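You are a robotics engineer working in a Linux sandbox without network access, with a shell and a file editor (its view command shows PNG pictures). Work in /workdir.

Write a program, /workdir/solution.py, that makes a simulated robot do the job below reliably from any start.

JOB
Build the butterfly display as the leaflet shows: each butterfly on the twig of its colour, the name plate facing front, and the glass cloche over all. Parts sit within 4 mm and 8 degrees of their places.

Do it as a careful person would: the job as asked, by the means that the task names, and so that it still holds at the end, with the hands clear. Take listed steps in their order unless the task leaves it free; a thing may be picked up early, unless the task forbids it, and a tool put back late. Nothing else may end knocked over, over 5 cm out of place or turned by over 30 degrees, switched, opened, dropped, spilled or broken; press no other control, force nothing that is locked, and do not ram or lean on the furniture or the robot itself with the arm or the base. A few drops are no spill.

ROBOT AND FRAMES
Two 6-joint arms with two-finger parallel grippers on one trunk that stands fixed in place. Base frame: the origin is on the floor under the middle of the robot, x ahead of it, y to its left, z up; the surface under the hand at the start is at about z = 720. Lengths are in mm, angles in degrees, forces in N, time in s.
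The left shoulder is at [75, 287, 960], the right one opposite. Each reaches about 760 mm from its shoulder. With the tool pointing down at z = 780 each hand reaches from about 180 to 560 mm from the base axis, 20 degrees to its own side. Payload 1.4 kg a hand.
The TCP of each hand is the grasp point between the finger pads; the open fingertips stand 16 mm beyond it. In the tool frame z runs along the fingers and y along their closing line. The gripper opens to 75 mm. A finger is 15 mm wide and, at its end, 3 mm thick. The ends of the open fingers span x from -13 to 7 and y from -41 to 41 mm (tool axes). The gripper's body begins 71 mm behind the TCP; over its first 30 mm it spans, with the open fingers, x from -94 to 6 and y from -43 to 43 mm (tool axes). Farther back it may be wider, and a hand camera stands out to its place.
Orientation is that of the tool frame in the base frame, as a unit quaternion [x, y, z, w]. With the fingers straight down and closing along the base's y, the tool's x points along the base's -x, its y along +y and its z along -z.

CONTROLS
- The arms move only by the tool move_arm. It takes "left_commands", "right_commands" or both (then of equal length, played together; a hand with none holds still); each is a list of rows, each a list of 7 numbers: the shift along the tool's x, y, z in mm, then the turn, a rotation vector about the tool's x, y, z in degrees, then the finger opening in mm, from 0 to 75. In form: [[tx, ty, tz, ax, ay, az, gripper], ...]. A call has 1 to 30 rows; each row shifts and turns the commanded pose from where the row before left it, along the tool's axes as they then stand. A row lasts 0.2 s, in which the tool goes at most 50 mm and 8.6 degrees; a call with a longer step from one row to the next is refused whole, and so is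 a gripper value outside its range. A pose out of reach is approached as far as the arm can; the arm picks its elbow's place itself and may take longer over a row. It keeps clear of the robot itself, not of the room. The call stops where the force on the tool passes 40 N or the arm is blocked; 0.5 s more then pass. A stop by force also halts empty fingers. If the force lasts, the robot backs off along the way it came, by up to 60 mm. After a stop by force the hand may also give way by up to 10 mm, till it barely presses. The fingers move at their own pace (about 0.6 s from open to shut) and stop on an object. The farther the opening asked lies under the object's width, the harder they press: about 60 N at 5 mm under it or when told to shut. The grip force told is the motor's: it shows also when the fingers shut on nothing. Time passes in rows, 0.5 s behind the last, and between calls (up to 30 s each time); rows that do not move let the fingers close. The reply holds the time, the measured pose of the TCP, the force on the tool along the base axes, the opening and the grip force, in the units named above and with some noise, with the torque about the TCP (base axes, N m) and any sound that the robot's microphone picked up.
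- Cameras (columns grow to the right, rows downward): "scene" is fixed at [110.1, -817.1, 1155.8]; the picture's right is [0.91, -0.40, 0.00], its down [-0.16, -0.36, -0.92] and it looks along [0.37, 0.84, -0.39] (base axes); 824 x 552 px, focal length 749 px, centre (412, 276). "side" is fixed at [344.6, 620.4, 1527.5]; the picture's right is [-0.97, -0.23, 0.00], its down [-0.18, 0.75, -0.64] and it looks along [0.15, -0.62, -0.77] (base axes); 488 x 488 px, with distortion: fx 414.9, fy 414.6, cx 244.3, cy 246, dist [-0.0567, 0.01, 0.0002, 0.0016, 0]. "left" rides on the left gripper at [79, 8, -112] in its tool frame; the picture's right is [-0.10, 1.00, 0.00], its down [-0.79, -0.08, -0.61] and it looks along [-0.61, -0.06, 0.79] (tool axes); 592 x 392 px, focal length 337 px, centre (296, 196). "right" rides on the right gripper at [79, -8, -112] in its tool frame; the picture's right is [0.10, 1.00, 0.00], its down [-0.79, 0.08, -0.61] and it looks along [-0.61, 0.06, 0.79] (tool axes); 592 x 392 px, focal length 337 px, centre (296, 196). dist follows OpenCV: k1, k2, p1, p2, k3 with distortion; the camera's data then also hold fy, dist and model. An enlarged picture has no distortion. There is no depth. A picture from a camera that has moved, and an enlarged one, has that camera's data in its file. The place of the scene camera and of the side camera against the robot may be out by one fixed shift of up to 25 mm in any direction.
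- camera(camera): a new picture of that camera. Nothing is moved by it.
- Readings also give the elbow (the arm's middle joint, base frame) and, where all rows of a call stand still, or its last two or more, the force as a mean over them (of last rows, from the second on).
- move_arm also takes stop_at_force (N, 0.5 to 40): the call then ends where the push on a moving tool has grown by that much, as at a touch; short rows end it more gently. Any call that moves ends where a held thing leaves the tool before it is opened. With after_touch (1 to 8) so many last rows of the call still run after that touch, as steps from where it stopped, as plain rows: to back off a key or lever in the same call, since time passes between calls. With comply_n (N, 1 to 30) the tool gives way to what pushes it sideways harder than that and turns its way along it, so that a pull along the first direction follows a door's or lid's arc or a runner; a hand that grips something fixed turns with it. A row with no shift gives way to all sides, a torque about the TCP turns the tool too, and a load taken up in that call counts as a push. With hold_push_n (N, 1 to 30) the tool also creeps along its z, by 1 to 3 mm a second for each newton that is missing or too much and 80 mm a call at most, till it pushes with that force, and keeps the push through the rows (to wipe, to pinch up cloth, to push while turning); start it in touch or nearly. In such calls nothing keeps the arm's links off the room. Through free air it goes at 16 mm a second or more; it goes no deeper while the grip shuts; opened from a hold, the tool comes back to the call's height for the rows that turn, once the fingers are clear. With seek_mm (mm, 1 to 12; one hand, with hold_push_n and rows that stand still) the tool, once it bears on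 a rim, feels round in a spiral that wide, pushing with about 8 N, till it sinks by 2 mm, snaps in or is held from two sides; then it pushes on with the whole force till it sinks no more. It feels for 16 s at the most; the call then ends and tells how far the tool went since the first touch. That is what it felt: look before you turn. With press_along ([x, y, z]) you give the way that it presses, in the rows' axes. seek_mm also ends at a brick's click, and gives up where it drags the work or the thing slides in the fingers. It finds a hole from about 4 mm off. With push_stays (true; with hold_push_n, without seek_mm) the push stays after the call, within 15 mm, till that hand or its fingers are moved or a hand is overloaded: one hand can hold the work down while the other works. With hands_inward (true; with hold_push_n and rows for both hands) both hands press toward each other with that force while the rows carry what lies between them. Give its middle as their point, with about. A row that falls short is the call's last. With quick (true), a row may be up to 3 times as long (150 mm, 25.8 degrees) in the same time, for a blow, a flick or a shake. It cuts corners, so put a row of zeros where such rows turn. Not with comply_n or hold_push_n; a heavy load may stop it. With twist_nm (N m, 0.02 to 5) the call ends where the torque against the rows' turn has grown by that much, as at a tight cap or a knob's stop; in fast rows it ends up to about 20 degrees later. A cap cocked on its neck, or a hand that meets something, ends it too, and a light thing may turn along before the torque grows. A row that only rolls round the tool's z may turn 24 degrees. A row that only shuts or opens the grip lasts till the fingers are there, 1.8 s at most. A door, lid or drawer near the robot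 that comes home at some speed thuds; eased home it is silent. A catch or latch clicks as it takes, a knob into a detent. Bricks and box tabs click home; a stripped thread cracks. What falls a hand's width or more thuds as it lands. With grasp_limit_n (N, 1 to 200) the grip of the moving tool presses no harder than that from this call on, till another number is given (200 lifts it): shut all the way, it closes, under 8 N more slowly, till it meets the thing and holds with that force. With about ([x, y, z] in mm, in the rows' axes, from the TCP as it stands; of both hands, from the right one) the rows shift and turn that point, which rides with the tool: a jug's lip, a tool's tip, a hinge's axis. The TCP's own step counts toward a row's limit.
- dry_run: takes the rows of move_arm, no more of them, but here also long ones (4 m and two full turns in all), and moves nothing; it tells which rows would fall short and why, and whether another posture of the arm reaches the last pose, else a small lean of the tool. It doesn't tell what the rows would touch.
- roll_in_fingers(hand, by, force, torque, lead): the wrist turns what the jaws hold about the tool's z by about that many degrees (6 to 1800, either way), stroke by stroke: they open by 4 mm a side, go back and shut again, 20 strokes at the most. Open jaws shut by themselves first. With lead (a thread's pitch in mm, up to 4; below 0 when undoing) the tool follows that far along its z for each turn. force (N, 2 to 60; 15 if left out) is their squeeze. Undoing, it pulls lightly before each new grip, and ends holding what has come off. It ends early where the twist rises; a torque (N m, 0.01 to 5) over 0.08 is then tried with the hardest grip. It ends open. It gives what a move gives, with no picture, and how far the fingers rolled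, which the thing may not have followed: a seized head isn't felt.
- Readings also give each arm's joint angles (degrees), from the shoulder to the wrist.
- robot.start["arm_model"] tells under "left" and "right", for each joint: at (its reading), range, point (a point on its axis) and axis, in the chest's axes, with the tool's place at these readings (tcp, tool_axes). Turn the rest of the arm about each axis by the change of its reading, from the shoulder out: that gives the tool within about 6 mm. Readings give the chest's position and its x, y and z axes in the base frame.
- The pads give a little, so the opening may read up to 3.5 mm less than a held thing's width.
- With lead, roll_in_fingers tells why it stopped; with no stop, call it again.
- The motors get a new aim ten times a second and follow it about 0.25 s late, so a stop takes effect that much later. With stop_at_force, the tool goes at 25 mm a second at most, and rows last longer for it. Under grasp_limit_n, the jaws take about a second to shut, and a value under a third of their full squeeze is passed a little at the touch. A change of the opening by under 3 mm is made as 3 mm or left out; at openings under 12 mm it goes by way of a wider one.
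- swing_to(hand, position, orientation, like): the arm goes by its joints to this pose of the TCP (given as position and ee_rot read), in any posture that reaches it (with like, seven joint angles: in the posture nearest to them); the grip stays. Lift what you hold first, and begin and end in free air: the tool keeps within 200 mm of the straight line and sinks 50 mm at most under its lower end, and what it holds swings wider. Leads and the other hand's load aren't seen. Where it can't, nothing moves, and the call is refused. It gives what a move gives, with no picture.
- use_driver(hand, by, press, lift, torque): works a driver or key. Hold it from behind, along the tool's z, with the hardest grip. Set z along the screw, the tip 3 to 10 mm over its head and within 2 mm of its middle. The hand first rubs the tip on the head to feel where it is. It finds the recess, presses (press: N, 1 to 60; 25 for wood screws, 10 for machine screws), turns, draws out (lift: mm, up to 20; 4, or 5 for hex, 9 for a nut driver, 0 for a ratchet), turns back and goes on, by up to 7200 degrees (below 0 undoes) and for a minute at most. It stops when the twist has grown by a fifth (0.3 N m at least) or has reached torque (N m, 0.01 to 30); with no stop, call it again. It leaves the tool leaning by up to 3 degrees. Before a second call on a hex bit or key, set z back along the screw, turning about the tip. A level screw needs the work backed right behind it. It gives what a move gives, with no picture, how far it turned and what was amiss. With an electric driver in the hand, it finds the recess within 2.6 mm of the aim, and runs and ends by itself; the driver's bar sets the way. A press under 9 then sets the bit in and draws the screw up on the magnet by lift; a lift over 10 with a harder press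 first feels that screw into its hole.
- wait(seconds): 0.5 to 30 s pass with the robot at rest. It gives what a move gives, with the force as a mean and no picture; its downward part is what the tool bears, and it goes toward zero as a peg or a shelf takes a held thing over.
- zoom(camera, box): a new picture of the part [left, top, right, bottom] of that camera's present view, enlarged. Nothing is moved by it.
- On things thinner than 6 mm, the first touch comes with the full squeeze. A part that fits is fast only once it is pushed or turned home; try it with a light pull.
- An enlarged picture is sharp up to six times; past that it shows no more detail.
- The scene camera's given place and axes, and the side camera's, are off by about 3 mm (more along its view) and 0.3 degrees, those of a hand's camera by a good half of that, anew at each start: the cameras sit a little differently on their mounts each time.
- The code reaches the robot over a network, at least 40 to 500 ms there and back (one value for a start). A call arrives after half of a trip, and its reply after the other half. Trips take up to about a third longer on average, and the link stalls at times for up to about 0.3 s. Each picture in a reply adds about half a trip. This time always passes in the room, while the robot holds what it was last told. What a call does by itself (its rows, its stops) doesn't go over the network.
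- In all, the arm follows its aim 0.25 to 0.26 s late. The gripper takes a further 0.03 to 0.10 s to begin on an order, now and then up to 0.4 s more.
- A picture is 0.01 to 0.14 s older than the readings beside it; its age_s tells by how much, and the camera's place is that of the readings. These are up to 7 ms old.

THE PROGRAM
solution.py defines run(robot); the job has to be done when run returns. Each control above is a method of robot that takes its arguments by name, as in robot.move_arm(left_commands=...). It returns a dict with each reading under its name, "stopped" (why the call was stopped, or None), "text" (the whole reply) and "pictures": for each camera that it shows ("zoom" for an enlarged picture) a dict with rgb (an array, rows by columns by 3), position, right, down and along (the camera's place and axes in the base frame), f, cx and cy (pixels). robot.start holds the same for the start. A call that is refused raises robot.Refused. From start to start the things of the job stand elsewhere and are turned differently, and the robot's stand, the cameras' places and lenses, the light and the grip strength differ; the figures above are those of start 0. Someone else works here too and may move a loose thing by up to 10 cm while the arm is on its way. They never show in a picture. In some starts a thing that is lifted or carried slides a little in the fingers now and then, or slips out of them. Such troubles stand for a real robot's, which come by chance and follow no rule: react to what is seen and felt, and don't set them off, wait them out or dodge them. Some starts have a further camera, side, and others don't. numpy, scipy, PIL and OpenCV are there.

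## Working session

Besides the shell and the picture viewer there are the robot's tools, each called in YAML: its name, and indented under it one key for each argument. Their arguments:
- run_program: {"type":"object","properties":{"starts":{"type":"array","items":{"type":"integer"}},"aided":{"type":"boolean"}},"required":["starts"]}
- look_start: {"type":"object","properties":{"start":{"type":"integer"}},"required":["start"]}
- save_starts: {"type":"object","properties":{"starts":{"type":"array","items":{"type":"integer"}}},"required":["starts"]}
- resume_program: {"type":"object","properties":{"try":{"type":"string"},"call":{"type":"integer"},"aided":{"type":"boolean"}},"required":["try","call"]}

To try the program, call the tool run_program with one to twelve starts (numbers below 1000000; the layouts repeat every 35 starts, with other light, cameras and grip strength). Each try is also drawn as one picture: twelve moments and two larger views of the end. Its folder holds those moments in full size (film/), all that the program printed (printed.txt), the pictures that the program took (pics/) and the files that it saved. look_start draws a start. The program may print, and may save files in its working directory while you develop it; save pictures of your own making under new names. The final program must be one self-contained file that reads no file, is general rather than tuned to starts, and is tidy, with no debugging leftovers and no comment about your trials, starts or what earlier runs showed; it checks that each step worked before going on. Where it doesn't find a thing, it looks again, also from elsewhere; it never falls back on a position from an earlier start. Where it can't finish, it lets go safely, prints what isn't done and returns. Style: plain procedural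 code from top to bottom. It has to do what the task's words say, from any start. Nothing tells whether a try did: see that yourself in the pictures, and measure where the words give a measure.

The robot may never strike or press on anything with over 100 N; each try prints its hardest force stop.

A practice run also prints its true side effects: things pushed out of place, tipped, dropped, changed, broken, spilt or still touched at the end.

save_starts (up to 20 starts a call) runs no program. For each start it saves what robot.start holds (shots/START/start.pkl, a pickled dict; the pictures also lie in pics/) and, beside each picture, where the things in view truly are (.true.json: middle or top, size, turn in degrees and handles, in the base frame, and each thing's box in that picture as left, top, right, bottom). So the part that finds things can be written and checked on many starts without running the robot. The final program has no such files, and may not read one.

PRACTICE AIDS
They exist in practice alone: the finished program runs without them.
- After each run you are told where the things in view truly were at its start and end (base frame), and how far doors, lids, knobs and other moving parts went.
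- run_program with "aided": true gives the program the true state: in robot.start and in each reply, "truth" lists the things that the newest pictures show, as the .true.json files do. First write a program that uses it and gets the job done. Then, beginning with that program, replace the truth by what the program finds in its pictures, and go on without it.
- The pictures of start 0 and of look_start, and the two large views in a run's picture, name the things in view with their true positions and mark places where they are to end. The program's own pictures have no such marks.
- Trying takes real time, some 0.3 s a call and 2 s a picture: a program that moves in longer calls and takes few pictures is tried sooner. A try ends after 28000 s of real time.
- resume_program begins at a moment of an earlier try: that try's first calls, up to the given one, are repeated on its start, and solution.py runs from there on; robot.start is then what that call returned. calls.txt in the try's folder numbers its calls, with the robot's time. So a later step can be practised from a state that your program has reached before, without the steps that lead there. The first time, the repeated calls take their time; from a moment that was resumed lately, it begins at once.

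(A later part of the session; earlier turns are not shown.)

```bash
cd /workdir && cat src/a_geometry.py src/b_shapes.py
```

```text
"""Builds the butterfly display: ornaments and name plate, lower branch, four
butterflies, upper branch, five butterflies, glass cloche.

Lengths are in mm and angles in degrees. Poses are 4x4 matrices in the table
frame: its origin is the middle of the moss as first seen, x points away from
the name plate's slot and z up.
"""
import itertools

import cv2
import numpy as np
from scipy.spatial import ConvexHull
from scipy.spatial.transform import Rotation

HANDS = ("left", "right")
OTHER = {"left": "right", "right": "left"}
UP = np.array([0.0, 0.0, 1.0])
MOSS_HEIGHT, TRAY, TABLE = 765.0, -36.0, -45.0


class Trouble(Exception):
    """A step did not work; the text says how."""


# ---------------------------------------------------------------- geometry

def turn(vector):
    return Rotation.from_rotvec(np.radians(vector)).as_matrix()


def turn_of(matrix):
    return np.degrees(Rotation.from_matrix(matrix[..., :3, :3]).as_rotvec())


def frame(rotation=np.eye(3), position=(0, 0, 0)):
    rotation, position = np.asarray(rotation), np.asarray(position)
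    shape = np.broadcast_shapes(rotation.shape[:-2], position.shape[:-1])
    pose = np.zeros(shape + (4, 4))
    pose[..., :3, :3], pose[..., :3, 3], pose[..., 3, 3] = rotation, position, 1
    return pose


def shift(*position):
    return frame(position=position if len(position) == 3 else position[0])


def spin(axis, angle):
    """Pose turned about coordinate axis 0, 1 or 2; angle may be an array."""
    angle = np.radians(angle)
    pose = np.tile(np.eye(4), np.shape(angle) + (1, 1))
    a, b = (axis + 1) % 3, (axis + 2) % 3
    pose[..., a, a] = pose[..., b, b] = np.cos(angle)
    pose[..., b, a] = np.sin(angle)
    pose[..., a, b] = -np.sin(angle)
    return pose


def twist(vector):
    return frame(turn(vector[3:6]), vector[:3])


def inv(pose):
    return np.linalg.inv(pose)


def apply(pose, points):
    return np.asarray(points, float) @ pose[:3, :3].T + pose[:3, 3]


def norm(vectors):
    return np.sqrt(np.einsum("...i,...i", vectors, vectors))


def unit(vectors):
    return vectors / np.maximum(norm(vectors), 1e-9)[..., None]


def tilt_of(pose):
    return np.degrees(np.arccos(np.clip(pose[..., 2, 2], -1, 1)))


def heading(vector):
    return np.degrees(np.arctan2(vector[1], vector[0]))


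def wrap(angle):
    return (angle + 180) % 360 - 180


def swing(start, end):
    """The least rotation that takes one direction to another."""
    axis = np.cross(start, end) + [1e-9, 0, 0]
    angle = np.degrees(np.arctan2(norm(axis), np.sum(start * end, axis=-1)))
    return turn(unit(axis) * angle[..., None])


def between(start, end, share):
    rotation = start[:3, :3] @ turn(turn_of(inv(start) @ end) * share)
    return frame(rotation, start[:3, 3] + share * (end[:3, 3] - start[:3, 3]))


def pointing(yaw, pitch=0.0, roll=0.0):
    """Tool axes with the fingers down, then pitched toward the heading yaw."""
    return spin(2, yaw) @ spin(1, -np.asarray(pitch)) @ spin(0, roll) @ spin(1, 180)


def least_squares(residuals, start, rounds, soft):
    """Gauss-Newton fit that discounts residuals beyond soft after two rounds."""
    values = np.array(start, float)
    for index in range(rounds):
        now = residuals(values)
        slopes = np.array([(residuals(values + step) - now) * 1e3
                           for step in np.eye(len(values)) * 1e-3])
        weights = 1 / (1 + (now / soft) ** 2 * (index > 1))
        values -= np.linalg.solve(slopes * weights @ slopes.T, slopes @ (weights * now))
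    return values


# -------------------------------------------------------------- kinematics

SHOULDER = {"left": (60, 300, 960.1), "right": (60, -300, 960.1)}
WRIST_TO_TOOL = shift(166.3, 0, -44) @ spin(1, 90)
JOINT_LOW = np.array([-110, -88, 2, -88, -88, -118])
JOINT_HIGH = np.array([110, 118, 175, 88, 88, 118])
LINK_MASSES = ((1, 1.5, (0, 0, 132)), (2, 1.0, (122, 0, 30)), (3, 0.45, (74, 0, 40)),
               (4, 0.4, (35, 0, 0)), (6, 0.6, (-40, 0, -90)))
JOINT_FLEX = np.array([0, 0.04, 0.02, 0.36, 0.7, 0])
JOINT_PLAY = np.array([0, 0.1, 0, 0.08, 0.08, 0.04])
FIRST_JOINT_PLAY = 0.1


def links(hand, joints):
    """Frames of the six links and of the tool, in the robot's frame."""
    q = np.moveaxis(np.asarray(joints, float), -1, 0)
    steps = [shift(SHOULDER[hand]) @ spin(2, q[0]), shift(20, 0, 0) @ spin(1, q[1]),
             shift(0, 0, 264) @ spin(1, q[2] - 90), shift(245, 0, 60) @ spin(1, q[3]),
             shift(74, 0, 0) @ spin(2, q[4]), spin(0, q[5]), WRIST_TO_TOOL]
    return list(itertools.accumulate(steps, np.matmul))


def joints_for(hand, poses):
    """Elbow-up joint angles for tool poses in the robot's frame; NaN beyond reach."""
    wrist = poses @ inv(WRIST_TO_TOOL)
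    x, y, z = np.moveaxis(wrist[..., :3, 3] - SHOULDER[hand], -1, 0)
    first = np.degrees(np.arctan2(y, x))
    local = spin(2, -first) @ wrist
    fifth = np.degrees(np.arcsin(np.clip(local[..., 1, 0], -1, 1)))
    sixth = np.degrees(np.arctan2(-local[..., 1, 2], local[..., 1, 1]))
    dip = np.arctan2(-local[..., 2, 0], local[..., 0, 0])
    dip = np.where(dip < -np.pi / 2, dip + 2 * np.pi, dip)
    out, up = np.hypot(x, y) - 20 - 74 * np.cos(dip), z + 74 * np.sin(dip)
    span, forearm = np.hypot(out, up), np.hypot(245, 60)
    with np.errstate(invalid="ignore"):
        at_shoulder = np.arccos((264 ** 2 + span ** 2 - forearm ** 2) / (2 * 264 * span))
        at_elbow = np.arccos((264 ** 2 + forearm ** 2 - span ** 2) / (2 * 264 * forearm))
    second = np.degrees(np.arctan2(out, up) - at_shoulder)
    third = 180 - np.degrees(at_elbow - np.arctan2(60, 245))
    fourth = np.degrees(dip) - second - third + 90
    return np.stack([first, second, third, fourth, fifth, sixth], axis=-1)


def joint_room(joints):
    """Degrees to the nearest joint limit; the elbow ends where the arm is straight."""
    room = np.minimum(joints - JOINT_LOW, JOINT_HIGH - joints).min(axis=-1)
    return np.nan_to_num(np.minimum(room, (joints[..., 2] - 24) / 2), nan=-99)


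def sag(hand, joints, load):
    """How far the links hang below the motors' angles under their weight and a load (kg)."""
    frames = links(hand, joints)
    torques = np.zeros(np.shape(joints))
    for link, mass, middle in LINK_MASSES + ((6, load, (0, 0, 0)),):
        place = frames[link] @ np.r_[middle, 1]
        for joint, axis in enumerate((2, 1, 1, 1, 2, 0)[:link + 1]):
            arm, way = place - frames[joint][..., 3], frames[joint][..., axis]
            lever = arm[..., 0] * way[..., 1] - arm[..., 1] * way[..., 0]
            torques[..., joint] += lever * mass * 0.00981
    return JOINT_FLEX * torques + JOINT_PLAY * np.tanh(torques / 0.05)


def true_tool(arm, joints):
    """Where the tool truly is in the table frame at these motor angles."""
    bent = joints + arm["offsets"] + sag(arm["hand"], joints, arm["load"])
    bent[..., 0] += arm["play"]
    return arm["mount"] @ links(arm["hand"], bent)[-1]


def rough_joints(arm, poses):
    return joints_for(arm["hand"], inv(arm["mount"]) @ poses) - arm["offsets"]


def motor_joints(arm, pose):
    """The motor angles that bring the tool to this pose of the table frame."""
    joints = rough_joints(arm, pose)
    joints[0] -= arm["play"]
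    return joints - sag(arm["hand"], joints, arm["load"])


# ------------------------------------------------------------------ shapes

def thinned(points, spacing):
    """Indices of about one point for each cube of that size."""
    return np.unique(np.round(points[:, :3] / spacing), axis=0, return_index=True)[1]


def solid(points, colour=None, spacing=2.0, rough=0.0):
    """A convex piece with its planes and with samples of its edges and its skin.

    rough tells by how many mm the real outline may differ from the piece's.
    """
    hull = ConvexHull(points)
    edges, skin = [], []
    for face, corners in enumerate(hull.simplices):
        normal, (a, b, c) = hull.equations[face, :3], hull.points[corners]
        count = int(max(norm(b - a), norm(c - a)) / spacing * 1.5) + 2
        u, v = np.array(np.triu_indices(count + 1)) / count
        spots = a + np.outer(u, b - a) + np.outer(1 - v, c - a)
        skin.append(np.c_[spots, np.tile(normal, (len(spots), 1))])
        for corner, other in enumerate(hull.neighbors[face]):
            beside = hull.equations[other, :3]
            if other > face and normal @ beside < 0.9999:
                start, end = hull.points[np.delete(corners, corner)]
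                count = int(norm(end - start) / spacing) + 1
                edges += [np.r_[start + (end - start) * share, unit(end - start), normal, beside]
                          for share in (np.arange(count) + 0.5) / count]
    skin, corners = np.concatenate(skin), hull.points[hull.vertices]
    middle = (corners.min(axis=0) + corners.max(axis=0)) / 2
    return dict(planes=np.unique(hull.equations.round(4), axis=0), corners=corners,
                middle=np.r_[middle, 1], size=norm(corners - middle).max(), colour=colour, rough=rough,
                edges=np.array(edges), skin=skin[thinned(skin, spacing)])


def ring(radius, height, at=(0, 0), sides=24):
    angles = np.arange(sides) * 2 * np.pi / sides
    return np.c_[at[0] + radius * np.cos(angles), at[1] + radius * np.sin(angles),
                 np.full(sides, height)]


def lathe(profile, colour=None, at=(0, 0), sides=24, spacing=2.0, rough=0.0):
    """A round piece from (radius, height) pairs."""
    return solid(np.concatenate([ring(*step, at, sides) for step in profile]), colour, spacing, rough)


def disc(radius, height, colour, at=(0, 0)):
    return lathe([(radius, height - 0.03), (radius, height + 0.03)], colour, at)


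def box(xs, ys, zs, colour=None, spacing=2.0):
    return solid(list(itertools.product(xs, ys, zs)), colour, spacing)


def prism(outline, heights, colour):
    return solid([(*corner, height) for corner in outline for height in heights], colour)


def depth_in(piece, points):
    """How far points lie inside a piece; below zero they lie outside."""
    return -(points @ piece["planes"][:, :3].T + piece["planes"][:, 3]).max(axis=1)


def shape(pieces):
    """Joins pieces and keeps the samples that no other piece covers."""
    joined = dict(pieces=pieces)
    for kind, cover in (("edges", 0.1), ("skin", 0.01)):
        samples = np.concatenate([piece[kind] for piece in pieces])
        owner = np.repeat(np.arange(len(pieces)), [len(piece[kind]) for piece in pieces])
        bare = np.max([depth_in(piece, samples[:, :3]) for piece in pieces], axis=0) < cover
        joined[kind], joined[kind + "_owner"] = samples[bare], owner[bare]
    joined["colours"] = np.array([piece["colour"] or "" for piece in pieces])
    joined["rough"] = np.array([piece["rough"] if piece["colour"] else np.inf for piece in pieces])
    corners = np.concatenate([piece["corners"] for piece in pieces])
    joined["middle"] = (corners.min(axis=0) + corners.max(axis=0)) / 2
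    joined["radius"] = norm(corners - joined["middle"]).max()
    joined["hull"] = solid(corners[thinned(corners, 3)], spacing=50)
    joined["cloud"] = joined["skin"][thinned(joined["skin"], 2.5 + joined["radius"] / 150), :3]
    return joined


def key_outline(half):
    """The branches' pegs and sockets: a square with two corners cut off."""
    return np.array([(1, 1), (1, -1), (-0.29, -1), (-1, -0.29), (-1, 0.29), (-0.29, 1)]) * half


def polar(radius, angle):
    return radius * np.array([np.cos(np.radians(angle)), np.sin(np.radians(angle))])


LOWER_SLEEVES = {"green": (48, -32, 46.8), "white": (48, 32, 46.8),
                 "orange": (52, -90, 46.8), "blue": (52, 90, 46.8)}
UPPER_SLEEVES = {"purple": (0, 0, 70), "teal": (40, -58, 50.4), "pink": (40, 58, 50.4),
                 "red": (40, -132, 50.4), "yellow": (40, 132, 50.4)}
RINGS = {"fir cone": (-34, -43), "toadstool": (-34, 43), "snail": (-34, 0)}
SLOT_X, TRUNK_X = -59.55, 4.0


def branch_shape(trunk, sleeves):
    pieces = trunk + [prism(key_outline(6.5), (0, 12.5), "wood")]
    for colour, (radius, angle, top) in sleeves.items():
        at = polar(radius, angle)
        pieces += [lathe([(6.1, top - 12), (6.1, top)], colour, at),
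                   disc(2.4, top, "hole", at),
                   lathe([(5.9, top - 15.5), (5.9, top - 12)], None, at, 12)]
        if radius:
            joints = [apply(spin(2, angle) @ shift(out, 0, height) @ spin(1, 70), ring(size, 0, sides=10))
                      for out, height, size in ((8, top - 26, 5.3), (radius / 2 + 3, top - 21.5, 4.5),
                                                (radius, top - 13, 3.4))]
            pieces += [solid(np.r_[joints[0], joints[1]], "twig", 3, 0.8),
                       solid(np.r_[joints[1], joints[2]], "twig", 3, 0.8)]
    return shape(pieces)


def butterfly_shape(colour):
    fore = [(1, 39.4), (1, 41.5), (12.1, 57.2), (15.5, 56.7), (18.7, 55), (21, 52.2), (22.2, 48.5),
            (21.8, 45), (20.3, 41.8), (17.8, 39.3)]
    hind = [(1, 41), (2.6, 28.5), (6.5, 27.4), (10.3, 28.3), (13.3, 30.5), (15.2, 33.7), (15.4, 37),
            (14.3, 41)]
    patch = [(2, 36), (4, 30.5), (9, 31), (16.5, 43), (17, 49), (11, 52.5), (2, 41.5)]
    pieces = [lathe([(6, 12), (6, 21.5), (2.7, 25.5)], "brown"),
              lathe([(1.3, 0), (2, 3), (2, 12.5)], "pin", sides=12, spacing=1),
              lathe([(0.9, 25), (1.7, 43), (1.1, 48.3)], "black", sides=8, rough=0.2)]
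    for side in (-1, 1):
        for corners, half, shade, rough in ((fore, 0.35, "wing", 0.4), (hind, 0.2, "wing", 0.4),
                                            (patch, 0.4, colour, np.inf)):
            corners = [(x, side * y, z) for y, z in corners for x in (-half, half)]
            pieces.append(solid(corners, shade, rough=rough))
    return shape(pieces)


def ornament_shape(*pieces):
    return shape([*pieces, lathe([(1.6, 0), (3, 3.5), (3, 8.5)], "wood", sides=16, spacing=1)])


def base_shape():
    pieces = [lathe([(73.1, 0), (76, -12)], "moss", sides=90, spacing=6),
              lathe([(100, TRAY), (100, -20), (93, -4)], "mahogany", sides=36, spacing=4, rough=np.inf),
              box((SLOT_X - 3, SLOT_X + 3), (-28.5, 28.5), (-0.03, 0.03), "hole"),
              box((TRUNK_X - 6.9, TRUNK_X + 6.9), (-6.9, 6.9), (-0.03, 0.03), "hole")]
    for at, colour in zip(RINGS.values(), ("brown", "red", "yellow")):
        pieces += [disc(6.16, 0.15, colour, at), disc(3.27, 0.18, "hole", at)]
    return shape(pieces)


def tray_shape():
    """The tray's rim, with the racks and stands that are fixed on it."""
    racks = [((x - 11, x + 11), (y - 95, y + 95), -20) for x, y in RACKS]
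    stands = [((x - 20, x + 20), (y - 20, y + 20), -20) for x, y in STANDS.values()]
    rest = [((-152, -128), (-37, 37), -23), ((-111, -89), (265, 415), -22)]
    rims = [((x, x + 6), (-436, 442), -30) for x in (-168, 130)]
    rims += [((-168, 136), (y, y + 6), -30) for y in (-436, 436)]
    return shape([box(xs, ys, (TRAY - 1, top), "wood", 3) for xs, ys, top in racks + stands + rest + rims])


RACKS = ((55, -215), (-20, -260), (-95, -305))
STANDS = {"lower branch": (-85, 190), "upper branch": (75, 180)}
SHAPES = {
    "base": base_shape(),
    "tray": tray_shape(),
    "fir cone": ornament_shape(lathe([(5, 8), (9.3, 14), (10.3, 21), (9.5, 28), (6.3, 37), (1.5, 44)],
                                     "brown", rough=0.7)),
    "toadstool": ornament_shape(lathe([(12.5, 30), (12.3, 33), (9.8, 37), (5, 40), (1, 41)], "red"),
                                lathe([(6.8, 8), (5.4, 30.5)], "stem")),
    "snail": ornament_shape(lathe([(5.5, 13.5), (8.4, 16), (9.2, 19), (8.2, 22), (1.2, 31)], "shell",
                                  rough=1.2),
                            lathe([(6, 8), (6, 12.5)], "olive")),
    "name plate": shape([box((-2.5, 2.5), (-28, 28), (0, 29), "black"),
                         box((-2.53, -2.47), (-25, 25), (10, 27), "gold")]),
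    "lower branch": branch_shape([lathe([(14.3, 12), (13.8, 38), (12.8, 64)], "bark", spacing=3, rough=0.3),
                                  disc(12.7, 64, "wood"),
                                  prism(key_outline(6.9), (64, 64.06), "hole")], LOWER_SLEEVES),
    "upper branch": branch_shape([lathe([(12.8, 12), (10.8, 33), (8.3, 54.5)], "bark", spacing=3, rough=0.4)],
                                 UPPER_SLEEVES),
    "cloche": shape([lathe([(7, 190), (13, 195), (13, 207), (6, 212.5)], "glass"),
                     lathe([(83, 0), (83, 128), (77, 149), (59, 167), (32, 179), (5, 183)], None,
                           sides=36, spacing=5)]),
    **{colour + " butterfly": butterfly_shape(colour) for colour in (*LOWER_SLEEVES, *UPPER_SLEEVES)},
}


def finger_pieces(side):
    """One finger with its slide, shut, in the tool's frame."""
    cuts = [(16, -6, 3), (0, -22, 8), (-30, -50, 21), (-57, -96, 28), (-85, -96, 28)]
    return [solid([(x, side * y, z) for z, back, thick in cuts[first:last]
                   for x in (back, 6.5) for y in (0, thick)], spacing=8)
            for first, last in ((0, 2), (1, 3), (2, 4), (3, 5))]


FINGERS = {side: finger_pieces(side) for side in (-1, 1)}
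PALM = [box((-96, 7), (-45, 45), (-100, -68), spacing=12),
        lathe([(30, -85), (30, -195)], at=(-43, 0), sides=10, spacing=12),
        box((62, 104), (-28, 28), (-143, -96), spacing=12),
        box((-20, 70), (-14, 14), (-133, -107), spacing=12)]
ARM_PIECES = {2: box((-35, 280), (-38, 38), (-20, 95), spacing=16),
              3: box((-35, 110), (-38, 38), (-35, 75), spacing=16)}


def hand_pieces(opening):
    """The gripper's pieces, each with its place in the tool's frame."""
    fingers = [(piece, shift(0, side * opening / 2, 0)) for side in FINGERS for piece in FINGERS[side]]
    return fingers + [(piece, np.eye(4)) for piece in PALM]


def arm_pieces(arm, joints, opening):
    """The pieces of a whole arm, each with its place in the table frame."""
    frames = links(arm["hand"], joints + arm["offsets"])
    tool = true_tool(arm, joints)
    return ([(piece, tool @ place) for piece, place in hand_pieces(opening)]
            + [(piece, arm["mount"] @ frames[link]) for link, piece in ARM_PIECES.items()])


def placed_pieces(name, pose):
    """The pieces of a thing that hide what is behind them."""
    return [(piece, pose) for piece in SHAPES[name]["pieces"] if name != "cloche"]
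```

```bash
cd /workdir && cat src/c_vision.py
```

```text
# ------------------------------------------------------------------ vision

# hue, half width of hue, least and most saturation, least and most brightness
COLOURS = {
    "moss": (76, 18, 0.40, 0.85, 0.15, 0.9), "green": (115, 22, 0.45, 1, 0.15, 1),
    "teal": (175, 20, 0.40, 1, 0.12, 1), "blue": (227, 16, 0.50, 1, 0.15, 1),
    "purple": (273, 18, 0.38, 1, 0.12, 1), "pink": (340, 14, 0.25, 0.62, 0.3, 1),
    "red": (0, 8, 0.64, 1, 0.15, 1), "orange": (24, 7, 0.78, 1, 0.33, 1),
    "yellow": (46, 8, 0.68, 1, 0.25, 1), "gold": (38, 7, 0.65, 1, 0.2, 0.85),
    "olive": (42, 10, 0.45, 0.8, 0.12, 0.6), "brown": (22, 8, 0.53, 0.92, 0.08, 0.52),
    "bark": (24, 8, 0.33, 0.62, 0.1, 0.55), "twig": (24, 8, 0.33, 0.62, 0.1, 0.55),
    "wood": (29, 7, 0.38, 0.75, 0.25, 1), "white": (30, 180, 0, 0.12, 0.35, 1),
    "stem": (35, 25, 0.08, 0.42, 0.2, 1), "pin": (30, 180, 0, 0.4, 0.1, 1),
    "shell": (41, 7, 0.6, 0.95, 0.25, 1), "mahogany": (12, 10, 0.4, 0.85, 0.08, 0.6),
    "wing": (30, 180, 0, 0.45, 0, 0.5),
    "black": (30, 180, 0, 1, 0, 0.2), "glass": (110, 60, 0.04, 0.35, 0.25, 0.95),
}
MOSS_RGB = np.array([0.37, 0.42, 0.215])


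def picture_from(shot, pose, balance, blockers):
    rgb = cv2.GaussianBlur(shot["rgb"].astype(np.float32), (0, 0), 0.8) * np.float32(balance / 255)
    return dict(rgb=rgb, log=np.log(rgb + 0.04), pose=pose, f=shot["f"], blockers=blockers,
                centre=np.array([shot["cx"], shot["cy"]]) - 0.5, maps={})


def project(picture, points):
    local = (points - picture["pose"][:3, 3]) @ picture["pose"][:3, :3]
    return local[..., :2] / np.maximum(local[..., 2:], 1) * picture["f"] + picture["centre"]


def rays(picture, pixels):
    flat = (np.asarray(pixels) - picture["centre"]) / picture["f"]
    return unit(np.c_[flat, np.ones(len(flat))] @ picture["pose"][:3, :3].T)


def inside(picture, pixels, border=2):
    size = np.array(picture["rgb"].shape[1::-1])
    return ((pixels > border) & (pixels < size - 1 - border)).all(axis=-1)


def sample(image, pixels):
    """The image's values at an array of rows by columns of pixel positions."""
    return cv2.remap(image, pixels.astype(np.float32), None, cv2.INTER_LINEAR,
                     borderMode=cv2.BORDER_REPLICATE)


def likeness(picture, colour, blur=0):
    """For each pixel, from 0 to 1, how well it matches a colour."""
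    maps = picture["maps"]
    if (colour, blur) not in maps:
        if blur:
            maps[colour, blur] = cv2.blur(likeness(picture, colour), (2 * blur + 1, 2 * blur + 1))
        elif colour == "rim":
            green, size = picture["log"][..., 1] - picture["log"][..., 0], int(picture["f"] / 100) * 2 + 5
            ridge = cv2.morphologyEx(cv2.GaussianBlur(green, (0, 0), 0.8), cv2.MORPH_TOPHAT,
                                     cv2.getStructuringElement(cv2.MORPH_ELLIPSE, (size, size)))
            maps[colour, blur] = np.clip((ridge - 0.025) / 0.09, 0, 1)
        else:
            hue, saturation, value = cv2.split(cv2.cvtColor(picture["rgb"], cv2.COLOR_RGB2HSV))
            middle, width, pale, deep, dark, bright = COLOURS[colour]
            misses = [(np.abs(wrap(hue - middle)) - width) / (0.5 * width), (pale - saturation) / 0.08,
                      (saturation - deep) / 0.08, (dark - value) / 0.07, (np.minimum(value, 1) - bright) / 0.12]
            maps[colour, blur] = np.clip(1 - np.max(misses, axis=0), 0, 1)
    return maps[colour, blur]


def hidden(eye, points, blockers):
    """Which points cannot be seen from the eye because of (piece, pose) blockers."""
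    blocked = np.zeros(len(points), bool)
    balls = np.array([pose @ piece["middle"] for piece, pose in blockers]).reshape(-1, 4)[:, :3] - eye
    sizes = np.array([piece["size"] for piece, _ in blockers])
    along = unit(points - eye) @ balls.T
    crossed = (norm(balls) ** 2 - along ** 2 < sizes ** 2) & (along - sizes < norm(points - eye)[:, None])
    for index in np.flatnonzero(crossed.any(axis=0)):
        (piece, pose), near = blockers[index], np.flatnonzero(crossed[:, index] & ~blocked)
        normals = piece["planes"][:, :3] @ pose[:3, :3].T
        offsets = piece["planes"][:, 3] + 0.25 - normals @ pose[:3, 3]
        start, end = points[near] @ normals.T + offsets, normals @ eye + offsets
        share = start / (start - end + 1e-9)
        enters = np.where(start > 0, np.where(end > 0, 2, share), 0).max(axis=1)
        leaves = np.where((start <= 0) & (end > 0), share, 1).min(axis=1)
        blocked[near] = enters < leaves
    return blocked


def outline(picture, name, pose, blockers):
    """The visible silhouette samples of a shape's pieces: place, tangent, outward, piece."""
    model, eye = SHAPES[name], picture["pose"][:3, 3]
    edges, owners = model["edges"], model["edges_owner"]
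    view = apply(inv(pose), eye) - edges[:, :3]
    first, second = np.sum(edges[:, 6:9] * view, axis=1), np.sum(edges[:, 9:] * view, axis=1)
    keep = np.flatnonzero((first * second < 0) & np.isfinite(model["rough"][owners]))
    keep = keep[inside(picture, project(picture, apply(pose, edges[keep, :3])))]
    keep = keep[~hidden(eye, apply(pose, edges[keep, :3]),
                        placed_pieces(name, pose) + blockers + picture["blockers"])]
    outward = edges[keep, 6:9] * np.abs(second[keep, None]) + edges[keep, 9:] * np.abs(first[keep, None])
    return edges[keep, :3], edges[keep, 3:6], unit(outward), owners[keep]


def find_edges(picture, points, tangents, outward, colours, reach):
    """Searches across each silhouette sample, reach mm each way, for the edge in the picture.

    Gives the normals of the planes through the eye and those edges, and their strengths.
    """
    eye, pixels = picture["pose"][:3, 3], project(picture, points)
    across = np.cross(tangents, points - eye)
    across = unit(across * np.sign(np.sum(across * outward, axis=1))[:, None])
    normals = unit(project(picture, points + 0.05 * across) - pixels)
    spans = np.clip(reach * picture["f"] / norm(points - eye), 2, 40)[:, None]
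    steps = np.arange(-int(spans.max()) - 4, int(spans.max()) + 5)
    line = pixels[:, None] + steps[:, None] * normals[:, None]
    profile = sample(picture["log"], line)
    change = profile[:, 4:-2] - profile[:, 2:-4]
    grey = change.mean(axis=2)
    contrast = np.hypot(grey, 1.5 * norm(change - grey[..., None]))
    strength = np.zeros_like(contrast)
    for colour in set(colours):
        rows = colours == colour
        if colour == "hole":
            contrast[rows] = np.maximum(grey[rows], 0)
            match = 1.0
        else:
            like = sample(likeness(picture, colour), line[rows])
            match = (0.2 + 0.8 * np.maximum(like[:, :-6], like[:, 1:-5])) * (1 - 0.6 * like[:, 6:])
        strength[rows] = match * contrast[rows] / (contrast[rows] + 0.15)
    before, at, after = contrast[:, :-2], contrast[:, 1:-1], contrast[:, 2:]
    strength = strength[:, 1:-1] * ((at >= before) & (at > after))
    strength *= np.abs(steps[4:-4]) <= spans
    best = np.arange(len(points)), (strength * (1 - 0.4 * (steps[4:-4] / spans) ** 2)).argmax(axis=1)
    fine = (before - after)[best] / np.minimum(2 * (before - 2 * at + after)[best], -1e-6)
    found = pixels + (steps[4:-4][best[1]] + np.clip(fine, -0.5, 0.5))[:, None] * normals
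    planes = unit(np.cross(rays(picture, found), tangents))
    return planes, strength[best] * inside(picture, found)


def moved(pose, step, centre):
    """The pose shifted and turned about a centre; step holds mm and degrees, table axes."""
    rotation = turn(step[..., 3:])
    return frame(rotation, centre - (rotation @ centre[..., None])[..., 0] + step[..., :3]) @ pose


def fit_edges(pictures, bodies, blockers=(), reaches=(2.5, 1.5, 0.8, 0.6), slack=(0.7, 0.12)):
    """Fits the bodies' poses, and the cameras' within their slack, to the edges seen.

    A body holds name, pose and doubt (mm, degrees). It gets the new pose, and as
    support the share of its outline that was found. Gives the cameras' poses and
    the information matrix.
    """
    pictures = [dict(picture) for picture in pictures]
    movers = bodies + pictures
    doubts = [body["doubt"] for body in bodies] + [slack] * len(pictures)
    prior = np.concatenate([np.repeat(doubt, 3) for doubt in doubts]) ** -2.0
    total, outlines = np.zeros(len(prior)), {}
    for index, reach in enumerate(reaches):
        found = {}
        for (i, body), (k, picture) in itertools.product(enumerate(bodies), enumerate(pictures)):
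            if index % 2 == 0:
                others = [piece for other in bodies if other is not body
                          for piece in placed_pieces(other["name"], other["pose"])]
                outlines[i, k] = outline(picture, body["name"], body["pose"], others + list(blockers))
            points, tangents, outward, owners = outlines[i, k]
            if len(points) > 3:
                model, axes = SHAPES[body["name"]], body["pose"][:3, :3].T
                planes, strength = find_edges(picture, apply(body["pose"], points), tangents @ axes,
                                              outward @ axes, model["colours"][owners],
                                              reach + model["rough"][owners])
                found[i, len(bodies) + k] = (points, planes @ picture["pose"][:3, :3], strength,
                                             model["rough"][owners])
        for _ in range(3):
            centres = [apply(body["pose"], SHAPES[body["name"]]["middle"]) for body in bodies]
            centres += [picture["pose"][:3, 3] for picture in pictures]
            matrix, vector, counts = np.diag(prior), prior * total, np.zeros((len(bodies), 2))
            for (i, k), (points, planes, strength, rough) in found.items():
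                points, planes = apply(movers[i]["pose"], points), planes @ movers[k]["pose"][:3, :3].T
                misses = np.sum(planes * (points - centres[k]), axis=1)
                grain = 0.2 + rough + 0.5 * norm(centres[i] - centres[k]) / movers[k]["f"]
                weights = strength / (1 + (misses / np.maximum(0.3 * reach, 0.6 * grain)) ** 2) / grain ** 2
                slopes = np.zeros((len(points), len(prior)))
                for mover, sign in ((i, 1), (k, -1)):
                    slopes[:, 6 * mover:6 * mover + 6] = sign * np.c_[
                        planes, np.radians(np.cross(points - centres[mover], planes))]
                matrix, vector = matrix + slopes.T * weights @ slopes, vector + slopes.T @ (weights * misses)
                counts[i] += np.sum((strength > 0.15) & (np.abs(misses) < 1.5 * grain)), len(points)
            step = -np.linalg.solve(matrix, vector)
            total += step
            for mover, part, centre in zip(movers, step.reshape(-1, 6), centres):
                mover["pose"] = moved(mover["pose"], part, centre)
    for body, (good, count) in zip(bodies, counts):
        body["support"] = good / (count + 10)
    return [picture["pose"] for picture in pictures], matrix


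def telling_spots(model):
    """Skin samples, about as many of each piece with a telling colour: place, normal, weight."""
    chosen = []
    for index, piece in enumerate(model["pieces"]):
        if piece["colour"] not in UNTELLING:
            own = np.flatnonzero(model["skin_owner"] == index)
            chosen += list(RANDOM.permutation(own)[:100 if index == 0 else 25 if piece["colour"] in FAINT else 50])
    return np.c_[model["skin"][chosen], np.ones(len(chosen))], model["colours"][model["skin_owner"][chosen]]


RANDOM = np.random.default_rng(0)
UNTELLING = (None, "hole", "pin", "twig", "wing", "glass")
FAINT = ("stem", "wood", "olive", "black")
SPOTS = {name: telling_spots(model) for name, model in SHAPES.items()}
SPOTS["cloche"] = np.c_[ring(81.75, 0.5, sides=150), np.tile((0, 0, 1, 1), (150, 1))], np.full(150, "rim")


def spots_in_sight(picture, name, pose, blockers):
    """The spots that are in sight, and some beside the outline that count against a colour."""
    (spots, colours), eye = SPOTS[name], picture["pose"][:3, 3]
    seen = ~hidden(eye, apply(pose, spots[:, :3]), placed_pieces(name, pose) + blockers + picture["blockers"])
    points, tangents, outward, owners = outline(picture, name, pose, blockers)
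    shades, view = SHAPES[name]["colours"][owners], unit(apply(inv(pose), eye) - points)
    beside = points + 2 * unit(outward - view * np.sum(outward * view, axis=1)[:, None])
    halo = RANDOM.permutation(np.flatnonzero(~np.isin(shades, UNTELLING[1:])))[:seen.sum() // 3]
    return (np.r_[spots[seen], np.c_[beside, view, -np.ones(len(view))][halo]],
            np.r_[colours[seen], shades[halo]])


def colour_tallies(pictures, spot_sets, poses, blur):
    """For each colour and pose, how many spots agree with the pictures and how many are seen."""
    tallies, axes = {}, np.swapaxes(poses[:, :3, :3], 1, 2)
    for picture, (spots, colours) in zip(pictures, spot_sets):
        points = spots[:, :3] @ axes + poses[:, None, :3, 3]
        view, pixels = picture["pose"][:3, 3] - points, project(picture, points)
        facing = np.clip(3 * np.einsum("...i,...i", unit(view), spots[:, 3:6] @ axes), 0, 1)
        weights = spots[:, 6] * facing * inside(picture, pixels)
        size = int(blur * picture["f"] / norm(picture["pose"][:3, 3] - poses[0, :3, 3]))
        for colour in set(colours):
            rows = colours == colour
            agreed = sample(likeness(picture, colour, size), pixels[:, rows]) * weights[:, rows]
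            tallies[colour] = tallies.get(colour, 0) + np.array([agreed, np.maximum(weights[:, rows], 0)]).sum(axis=2)
    return tallies


def colour_scores(pictures, spot_sets, poses, blur):
    """For each pose, up to 1, how well the colours in the pictures agree with the spots."""
    agreed, seen = sum(colour_tallies(pictures, spot_sets, poses, blur).values(), np.zeros((2, len(poses))))
    return agreed / (seen + 8)


def search(pictures, name, seeds, doubt, blockers=None, rounds=7, count=400):
    """Improves poses by trial: copies the best ones with ever smaller random changes.

    doubt gives the first changes in mm and degrees. With blockers the seeds lie
    close together, and only what is in sight at the first counts. Gives pose and score.
    """
    spot_sets = [SPOTS[name] if blockers is None else spots_in_sight(picture, name, seeds[0], blockers)
                 for picture in pictures]
    poses, spread = np.asarray(seeds), np.repeat(doubt, 6 // len(doubt))
    middle = np.r_[SHAPES[name]["middle"], 1]
    for index in range(rounds + 1):
        scores = colour_scores(pictures, spot_sets, poses, 2.0 if index < 4 else 0.7)
        if blockers is not None:
            strays = np.c_[((poses - seeds[0]) @ middle)[:, :3], turn_of(poses @ inv(seeds[0]))]
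            scores -= 0.006 * norm(strays / spread) ** 2
        best = poses[np.argsort(-scores)[:count // 16]]
        parents = best[RANDOM.integers(len(best), size=count)]
        steps = RANDOM.normal(size=(count, 6)) * spread * 0.7 ** index
        poses = np.concatenate([best, moved(parents, steps, (parents @ middle)[:, :3])])
    return best[0], scores.max()
```

```bash
cd /workdir && cat src/d_motion.py src/e_looking.py
```

```text
# ------------------------------------------------------------------ motion

REST = np.array([0.0, -8.0, 78.0, 70.0, 0.0, 0.0])
OPEN, ARMS_APART = 75.0, 30.0


def reading_of(reply, hand):
    return frame(Rotation.from_quat(reply[hand + "_ee_rot"]).as_matrix(), reply[hand + "_position"])


def camera_of(shot):
    return frame(np.array([shot["right"], shot["down"], shot["along"]]).T, shot["position"])


def new_arm(start, hand):
    reading, shot = reading_of(start, hand), start["pictures"][hand]
    lens = inv(reading) @ camera_of(shot)
    return dict(hand=hand, command=reading, joints=joints_for(hand, reading), play=0.0,
                offsets=np.zeros(6), mount=shift(0, 0, -MOSS_HEIGHT), lens=lens, camera=lens,
                f=shot["f"], centre=np.array([shot["cx"], shot["cy"]]), balance=np.ones(3),
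                size=np.array(shot["rgb"].shape[1::-1]), opening=OPEN, width=start[hand + "_width"],
                holds=None, held=None, load=0.0)


def tool_of(arm):
    return true_tool(arm, arm["joints"])


def send(cell, arm, poses, speed=1.0, **options):
    """Commands a run of poses in the robot's frame; tells whether the call was stopped."""
    rows = []
    for pose in poses:
        step = inv(arm["command"]) @ pose
        count = int(max(norm(step[:3, 3]) / 48, norm(turn_of(step)) / 8.3) / speed) + 1
        for index in range(count):
            row = inv(between(np.eye(4), step, index / count)) @ between(np.eye(4), step, (index + 1) / count)
            rows.append([*map(float, row[:3, 3]), *map(float, turn_of(row)), float(arm["opening"])])
        arm["command"] = pose
    for first in range(0, len(rows), 30):
        reply = cell["robot"].move_arm(**{arm["hand"] + "_commands": rows[first:first + 30]}, **options)
        for hand, each in cell["arms"].items():
            joints = joints_for(hand, reading_of(reply, hand))
            play = np.clip(each["play"] + each["joints"][0] - joints[0], -FIRST_JOINT_PLAY, FIRST_JOINT_PLAY)
            each.update(joints=joints, play=play, width=reply[hand + "_width"])
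        if reply["stopped"]:
            break
    reading = reading_of(reply, arm["hand"])
    lag = inv(reading) @ arm["command"]
    if reply["stopped"] or norm(lag[:3, 3]) > 25 or norm(turn_of(lag)) > 5:
        arm["command"] = reading
    return bool(reply["stopped"])


def set_fingers(cell, arm, opening, **options):
    arm["opening"] = opening
    send(cell, arm, [arm["command"]] * 2, **options)


def nudge(cell, arm, pose, share=1.0, speed=0.5, **options):
    """Moves straight by a share of the way from where the tool is to a pose."""
    joints = joints_for(arm["hand"], arm["command"]) + share * (motor_joints(arm, pose) - arm["joints"])
    if not joint_room(joints) > -3:
        raise Trouble("a pose is out of the %s arm's reach" % arm["hand"])
    return send(cell, arm, [links(arm["hand"], joints)[-1]], speed, **options)


def settle(cell, arm, pose, within=0.8, tries=5):
    """Nudges the tool until the readings put it at a pose."""
    for index in range(tries):
        error = inv(tool_of(arm)) @ pose
        if norm(error[:3, 3]) < within and norm(turn_of(error)) < within + 0.5:
            break
        nudge(cell, arm, pose, 1.0 if index == 0 else 0.8)


def sheet(corner, across, up, spacing=14):
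    """Points over a parallelogram."""
    u, v = (np.linspace(0, 1, int(norm(np.array(side)) / spacing) + 2) for side in (across, up))
    return (np.array(corner) + u[:, None, None] * np.array(across) + v[:, None] * np.array(up)).reshape(-1, 3)


BEAM = np.r_[sheet((160, -485, 825), (0, 970, 0), (0, 0, 70)), sheet((100, -485, 895), (0, 970, 0), (60, 0, 0))]
LEAFLET = sheet((172, -200, TABLE), (0, 800, 0), (120, 0, 280), 20)


def obstacles(cell, arm, without=(), other_arm=True):
    """Points on all that this arm must not touch, highest first; each with a margin."""
    groups = [(apply(arm["mount"], BEAM), 12), (LEAFLET, 8)]
    for name, pose in cell["poses"].items():
        if name not in without:
            groups.append((apply(pose, SHAPES[name]["cloud"]), 4 if name == "cloche" else 0))
    if "cloche" not in cell["poses"] and not any(each["holds"] == "cloche" for each in cell["arms"].values()):
        groups.append((sheet((-60, 180, 178), (230, 0, 0), (0, 340, 0)), 4))
    if other_arm:
        other = cell["arms"][OTHER[arm["hand"]]]
        groups += [(apply(pose, piece["skin"][:, :3]), ARMS_APART)
                   for piece, pose in carried_pieces(other, other["joints"])]
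    cloud = np.concatenate([np.c_[points, np.full(len(points), margin)] for points, margin in groups])
    return cloud[np.argsort(-cloud[:, 2])].T.copy()


def carried_pieces(arm, joints):
    pieces = arm_pieces(arm, joints, max(arm["width"], arm["opening"]))
    if arm["holds"]:
        pieces.append((SHAPES[arm["holds"]]["hull"], true_tool(arm, joints) @ arm["held"]))
    return pieces


def floor_under(points):
    on_tray = (np.abs(points[..., 0] + 16) < 152) & (np.abs(points[..., 1] - 3) < 439)
    return np.where(on_tray, TRAY - 0.5, TABLE)


def clearance(pieces, cloud, enough, floor=True):
    """The least gap between (piece, pose) pairs and a cloud or the floor, up to enough."""
    least = enough
    for piece, pose in pieces:
        corners = apply(pose, piece["corners"])
        low, high = corners.min(axis=0) - enough - ARMS_APART, corners.max(axis=0) + enough + ARMS_APART
        if floor:
            least = min(least, (corners[:, 2] - floor_under(corners)).min())
        near = cloud[:, np.searchsorted(-cloud[2], -high[2]):np.searchsorted(-cloud[2], -low[2])]
        near = near[:, (near[0] > low[0]) & (near[0] < high[0]) & (near[1] > low[1]) & (near[1] < high[1])]
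        if near.size:
            local = (near[:3].T - pose[:3, 3]) @ pose[:3, :3]
            least = min(least, -(depth_in(piece, local) + near[3]).max())
    return least


def leg(arm, start, end, spacing):
    """Joint angles from start to end, so that no part of the hand moves farther between two."""
    count = int(np.abs(end - start) @ (8, 7, 6, 4, 3, 2) / spacing) + 2
    return np.linspace(start, end, count)


def route(arm, goal, cloud):
    """Corners of a way in joint angles that stays clear, lifted as far as it has to be."""
    start = arm["joints"]
    gaps = [clearance(carried_pieces(arm, joints), cloud, 14) - 1 for joints in (start, goal)]

    def is_clear(corners):
        for begin, end in zip(corners, corners[1:]):
            for joints in leg(arm, begin, end, 14):
                ramps = [gap + 0.02 * (np.abs(joints - near) @ (8, 7, 6, 4, 3, 2))
                         for gap, near in zip(gaps, (start, goal))]
                if joint_room(joints) < -2 or clearance(carried_pieces(arm, joints), cloud, 14) < min(13, *ramps):
                    return False
        return True

    def lifted(joints, lift):
        return np.clip(joints + lift * np.array([0, -1, 0, 0.3, 0, 0]), JOINT_LOW + 1, JOINT_HIGH - 1)

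    lifts = sorted(itertools.product((0, 6, 12, 20, 30), repeat=2), key=sum)
    ways = [[lifted(start, first), lifted(goal, last)] for first, last in lifts]
    ways += [[first, REST, last] for first, last in ways]
    ways += [[first, (first + last) / 2 + RANDOM.normal(size=6) * 18, last] for first, last in ways[:25] * 6]
    for way in ways:
        corners = [start] + [joints for joints in way if np.abs(joints - start).max() > 0
                             and np.abs(joints - goal).max() > 0] + [goal]
        if is_clear(corners):
            return corners
    return None


def travel(cell, arm, goal):
    """Takes the arm to these joint angles; the other arm makes way if it has to."""
    other, pieces = cell["arms"][OTHER[arm["hand"]]], carried_pieces(arm, goal)
    cloud = obstacles(cell, arm)
    crowded = clearance(pieces, cloud[:, cloud[3] == ARMS_APART], 30, False) < 30
    corners = None if crowded else route(arm, goal, cloud)
    if corners is None and not other["holds"]:
        away = route(other, REST, obstacles(cell, other))
        if away is not None:
            follow(cell, other, away)
            corners = route(arm, goal, obstacles(cell, arm))
    if corners is None:
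        raise Trouble("no clear way for the %s arm" % arm["hand"])
    follow(cell, arm, corners)


def follow(cell, arm, corners):
    poses, speed = [], 0.5 if arm["load"] else 0.95
    for begin, end in zip(corners, corners[1:]):
        fine = links(arm["hand"], np.linspace(begin, end, 40))[-1]
        steps = inv(fine[:-1]) @ fine[1:]
        rows = np.cumsum(np.r_[0, np.maximum(norm(steps[:, :3, 3]) / 48, norm(turn_of(steps)) / 8.3)]) / speed
        count = int(rows[-1] * 1.03) + 1
        marks = np.r_[0.4, np.arange(1, count + 1) - 0.4, count, count] / count
        shares = np.interp(np.sort(marks) * rows[-1], rows, np.linspace(0, 1, 40))
        poses += list(links(arm["hand"], begin + shares[:, None] * (end - begin))[-1])
    if send(cell, arm, poses[:-1]):
        raise Trouble("the %s arm was stopped on its way" % arm["hand"])


# ----------------------------------------------------------------- looking

def photograph(cell, arm, point, radius):
    """A picture by this hand's camera, enlarged to a ball round a point."""
    local = apply(inv(tool_of(arm) @ arm["camera"]), point)
    half = np.clip(radius * arm["f"] / max(local[2], 1) / arm["size"][1], 1 / 12, 0.5) * arm["size"]
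    middle = np.clip(arm["centre"] + arm["f"] * local[:2] / max(local[2], 1), half, arm["size"] - half)
    reply = cell["robot"].zoom(camera=arm["hand"], box=[*map(float, middle - half), *map(float, middle + half)])
    shot = reply["pictures"]["zoom"]
    joints = joints_for(arm["hand"], camera_of(shot) @ inv(arm["lens"]))
    tool, other = true_tool(arm, joints), cell["arms"][OTHER[arm["hand"]]]
    blockers = [(piece, tool @ place) for piece, place in hand_pieces(arm["width"])[:8]]
    blockers += arm_pieces(other, other["joints"], other["width"])
    picture = picture_from(shot, tool @ arm["camera"], arm["balance"], blockers)
    return dict(picture, joints=joints, play=arm["play"])


def standing_pieces(cell, without=()):
    """The pieces of all things at rest that can hide something."""
    return [piece for name, pose in cell["poses"].items() if name not in without
            for piece in placed_pieces(name, pose)]


def viewpoints(arm, point, distances, pitches):
    """Reachable joint angles that show a point beyond the fingertips, with the camera's places."""
    yaw, pitch, distance = (grid.ravel() for grid in
                            np.meshgrid(np.arange(-120, 121, 12.0), pitches, distances))
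    tools = pointing(yaw, pitch)
    cameras = tools @ arm["camera"]
    eyes = point - distance[:, None] * (cameras[:, :3, :3] @ unit(np.array([0, -0.3, 1])))
    tools[:, :3, 3] = eyes - cameras[:, :3, 3]
    joints = rough_joints(arm, tools)
    reachable = joint_room(joints) > 4
    return joints[reachable], eyes[reachable]


def go_to_best(cell, arm, joints, costs, gap=25):
    """Travels to the cheapest of these postures that is clear; gives its index."""
    cloud = obstacles(cell, arm)
    for index in np.argsort(costs):
        if clearance(carried_pieces(arm, joints[index]), cloud, gap) >= gap:
            corners = route(arm, joints[index], cloud)
            if corners is not None:
                follow(cell, arm, corners)
                return index
    raise Trouble("the %s hand finds no place to look from" % arm["hand"])


def look_at(cell, arm, point, radius, count, distances, side=np.zeros(3)):
    """Pictures of a ball round a point, from directions that differ well and lie toward a side."""
    pictures = []
    for _ in range(count):
        joints, eyes = viewpoints(arm, point, distances, (-8, 4, 14, 24, 34))
        costs = (np.abs(joints - arm["joints"]).max(axis=1) / 8 + norm(eyes - point) / 12
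                 - 70 * np.minimum(unit(eyes - point) @ side, 0.6))
        for picture in pictures:
            apart = np.degrees(np.arccos(np.clip(unit(eyes - point) @ unit(picture["pose"][:3, 3] - point), -1, 1)))
            costs += np.maximum(40 - apart, 0) ** 2 / 20
        go_to_best(cell, arm, joints, costs)
        pictures.append(photograph(cell, arm, point, radius))
    return pictures


def blobs(picture, colour, least):
    """Rays to the patches of a colour, largest first, with their areas in square radians."""
    mask = (likeness(picture, colour, 1) > 0.5).astype(np.uint8)
    _, _, stats, middles = cv2.connectedComponentsWithStats(mask)
    areas = stats[1:, cv2.CC_STAT_AREA] / picture["f"] ** 2
    order = [index for index in np.argsort(-areas) if areas[index] > least]
    return rays(picture, middles[1:][order]), areas[order]


def sight_base(picture, guess, doubt):
    """The base's pose in one picture, with the weights of its six values; None if unsure."""
    for _ in range(3):
        body = dict(name="base", pose=search([picture], "base", [guess], doubt, [])[0], doubt=(20, 10))
        fit_edges([picture], [body], reaches=(5, 4, 3, 2))
        turns = body["pose"] @ spin(2, np.arange(0, 360, 1.5))
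        body["pose"] = turns[colour_scores([picture], [SPOTS["base"]], turns, 2).argmax()]
        _, matrix = fit_edges([picture], [body], reaches=(4, 3, 2.5, 1.5, 1, 0.7), slack=(0.4, 0.04))
        if body["support"] > 0.72:
            return body["pose"], np.linalg.cholesky(inv(inv(matrix)[:6, :6])).T
    return None


def find_base(cell):
    """Looks over the table for the moss and makes the base's frame the table frame."""
    for point, hand in itertools.product(((490, -50, 0), (430, 100, 0), (520, -200, 0)), HANDS[::-1]):
        arm, point = cell["arms"][hand], np.array(point, float)
        joints, eyes = viewpoints(arm, point, (360, 390), (4, 16))
        travel(cell, arm, joints[np.abs(joints - REST).max(axis=1).argmin()])
        picture = photograph(cell, arm, point, 190)
        eye = picture["pose"][:3, 3]
        for ray in blobs(picture, "moss", 0.01)[0][:3]:
            middle = eye - ray * eye[2] / ray[2]
            sighting = sight_base(photograph(cell, arm, middle, 100), shift(middle), (12, 2))
            if sighting:
                base = shift(sighting[0][:2, 3].tolist() + [0]) @ spin(2, heading(sighting[0][:, 0]))
                for each in cell["arms"].values():
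                    each["mount"] = inv(base) @ each["mount"]
                cell["poses"].update(base=np.eye(4), tray=np.eye(4))
                return
        travel(cell, arm, REST)
    raise Trouble("the base was not found")


def calibrate(cell, arm):
    """Fits the arm's mounting, joint offsets and camera to pictures of the base."""
    start, values, sightings, used, greens = dict(arm), np.zeros(18), [], [], []
    doubts, middle = np.repeat([25, 2, 1.5, 1.5, 1.5, 0.2], 3), SHAPES["base"]["middle"]
    shoulder = shift(SHOULDER[arm["hand"]])

    def tuned(values):
        return dict(mount=start["mount"] @ shoulder @ twist(values[:6]) @ inv(shoulder),
                    offsets=values[6:12], camera=arm["lens"] @ twist(values[12:]))

    def residuals(values):
        joints, play, seen, weights = map(np.array, zip(*sightings))
        trial = dict(arm, play=play, **tuned(values))
        bases = true_tool(trial, joints) @ trial["camera"] @ seen
        errors = np.c_[bases[:, :3, :3] @ middle + bases[:, :3, 3] - middle, turn_of(bases)]
        return np.r_[(weights @ errors[..., None]).ravel(), values / doubts]

    while len(sightings) < 10:
        if len(used) > 18:
            raise Trouble("the %s camera does not see the base well" % arm["hand"])
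        early = len(sightings) < 2
        joints, eyes = viewpoints(arm, np.zeros(3), (330, 400) if early else (250, 320, 400), (-8, 4, 16, 28, 38))
        tips = true_tool(arm, joints)[:, 2, 3]
        costs = np.abs(joints - arm["joints"]).max(axis=1) / 8 + 1000 * (tips < (150 if early else 100))
        if used:
            costs -= np.min([norm((joints - each) * (2, 1, 1, 1, 1, 0.5)) for each in used], axis=0)
        used.append(joints[go_to_best(cell, arm, joints, costs, 50 if early else 25)])
        picture = photograph(cell, arm, np.zeros(3), 130 if early else 95)
        sighting = sight_base(picture, np.eye(4), (15, 2) if len(sightings) < 3 else (5, 1))
        if sighting:
            sightings.append((picture["joints"], picture["play"], inv(picture["pose"]) @ sighting[0], sighting[1]))
            values = least_squares(residuals, values, 4, 2.5)
            arm.update(tuned(values))
            moss = project(picture, apply(sighting[0], ring(55, 0)))
            greens.append(np.median(sample(picture["rgb"], moss[None])[0], axis=0))
    arm["balance"] = MOSS_RGB / np.median(greens, axis=0)
```

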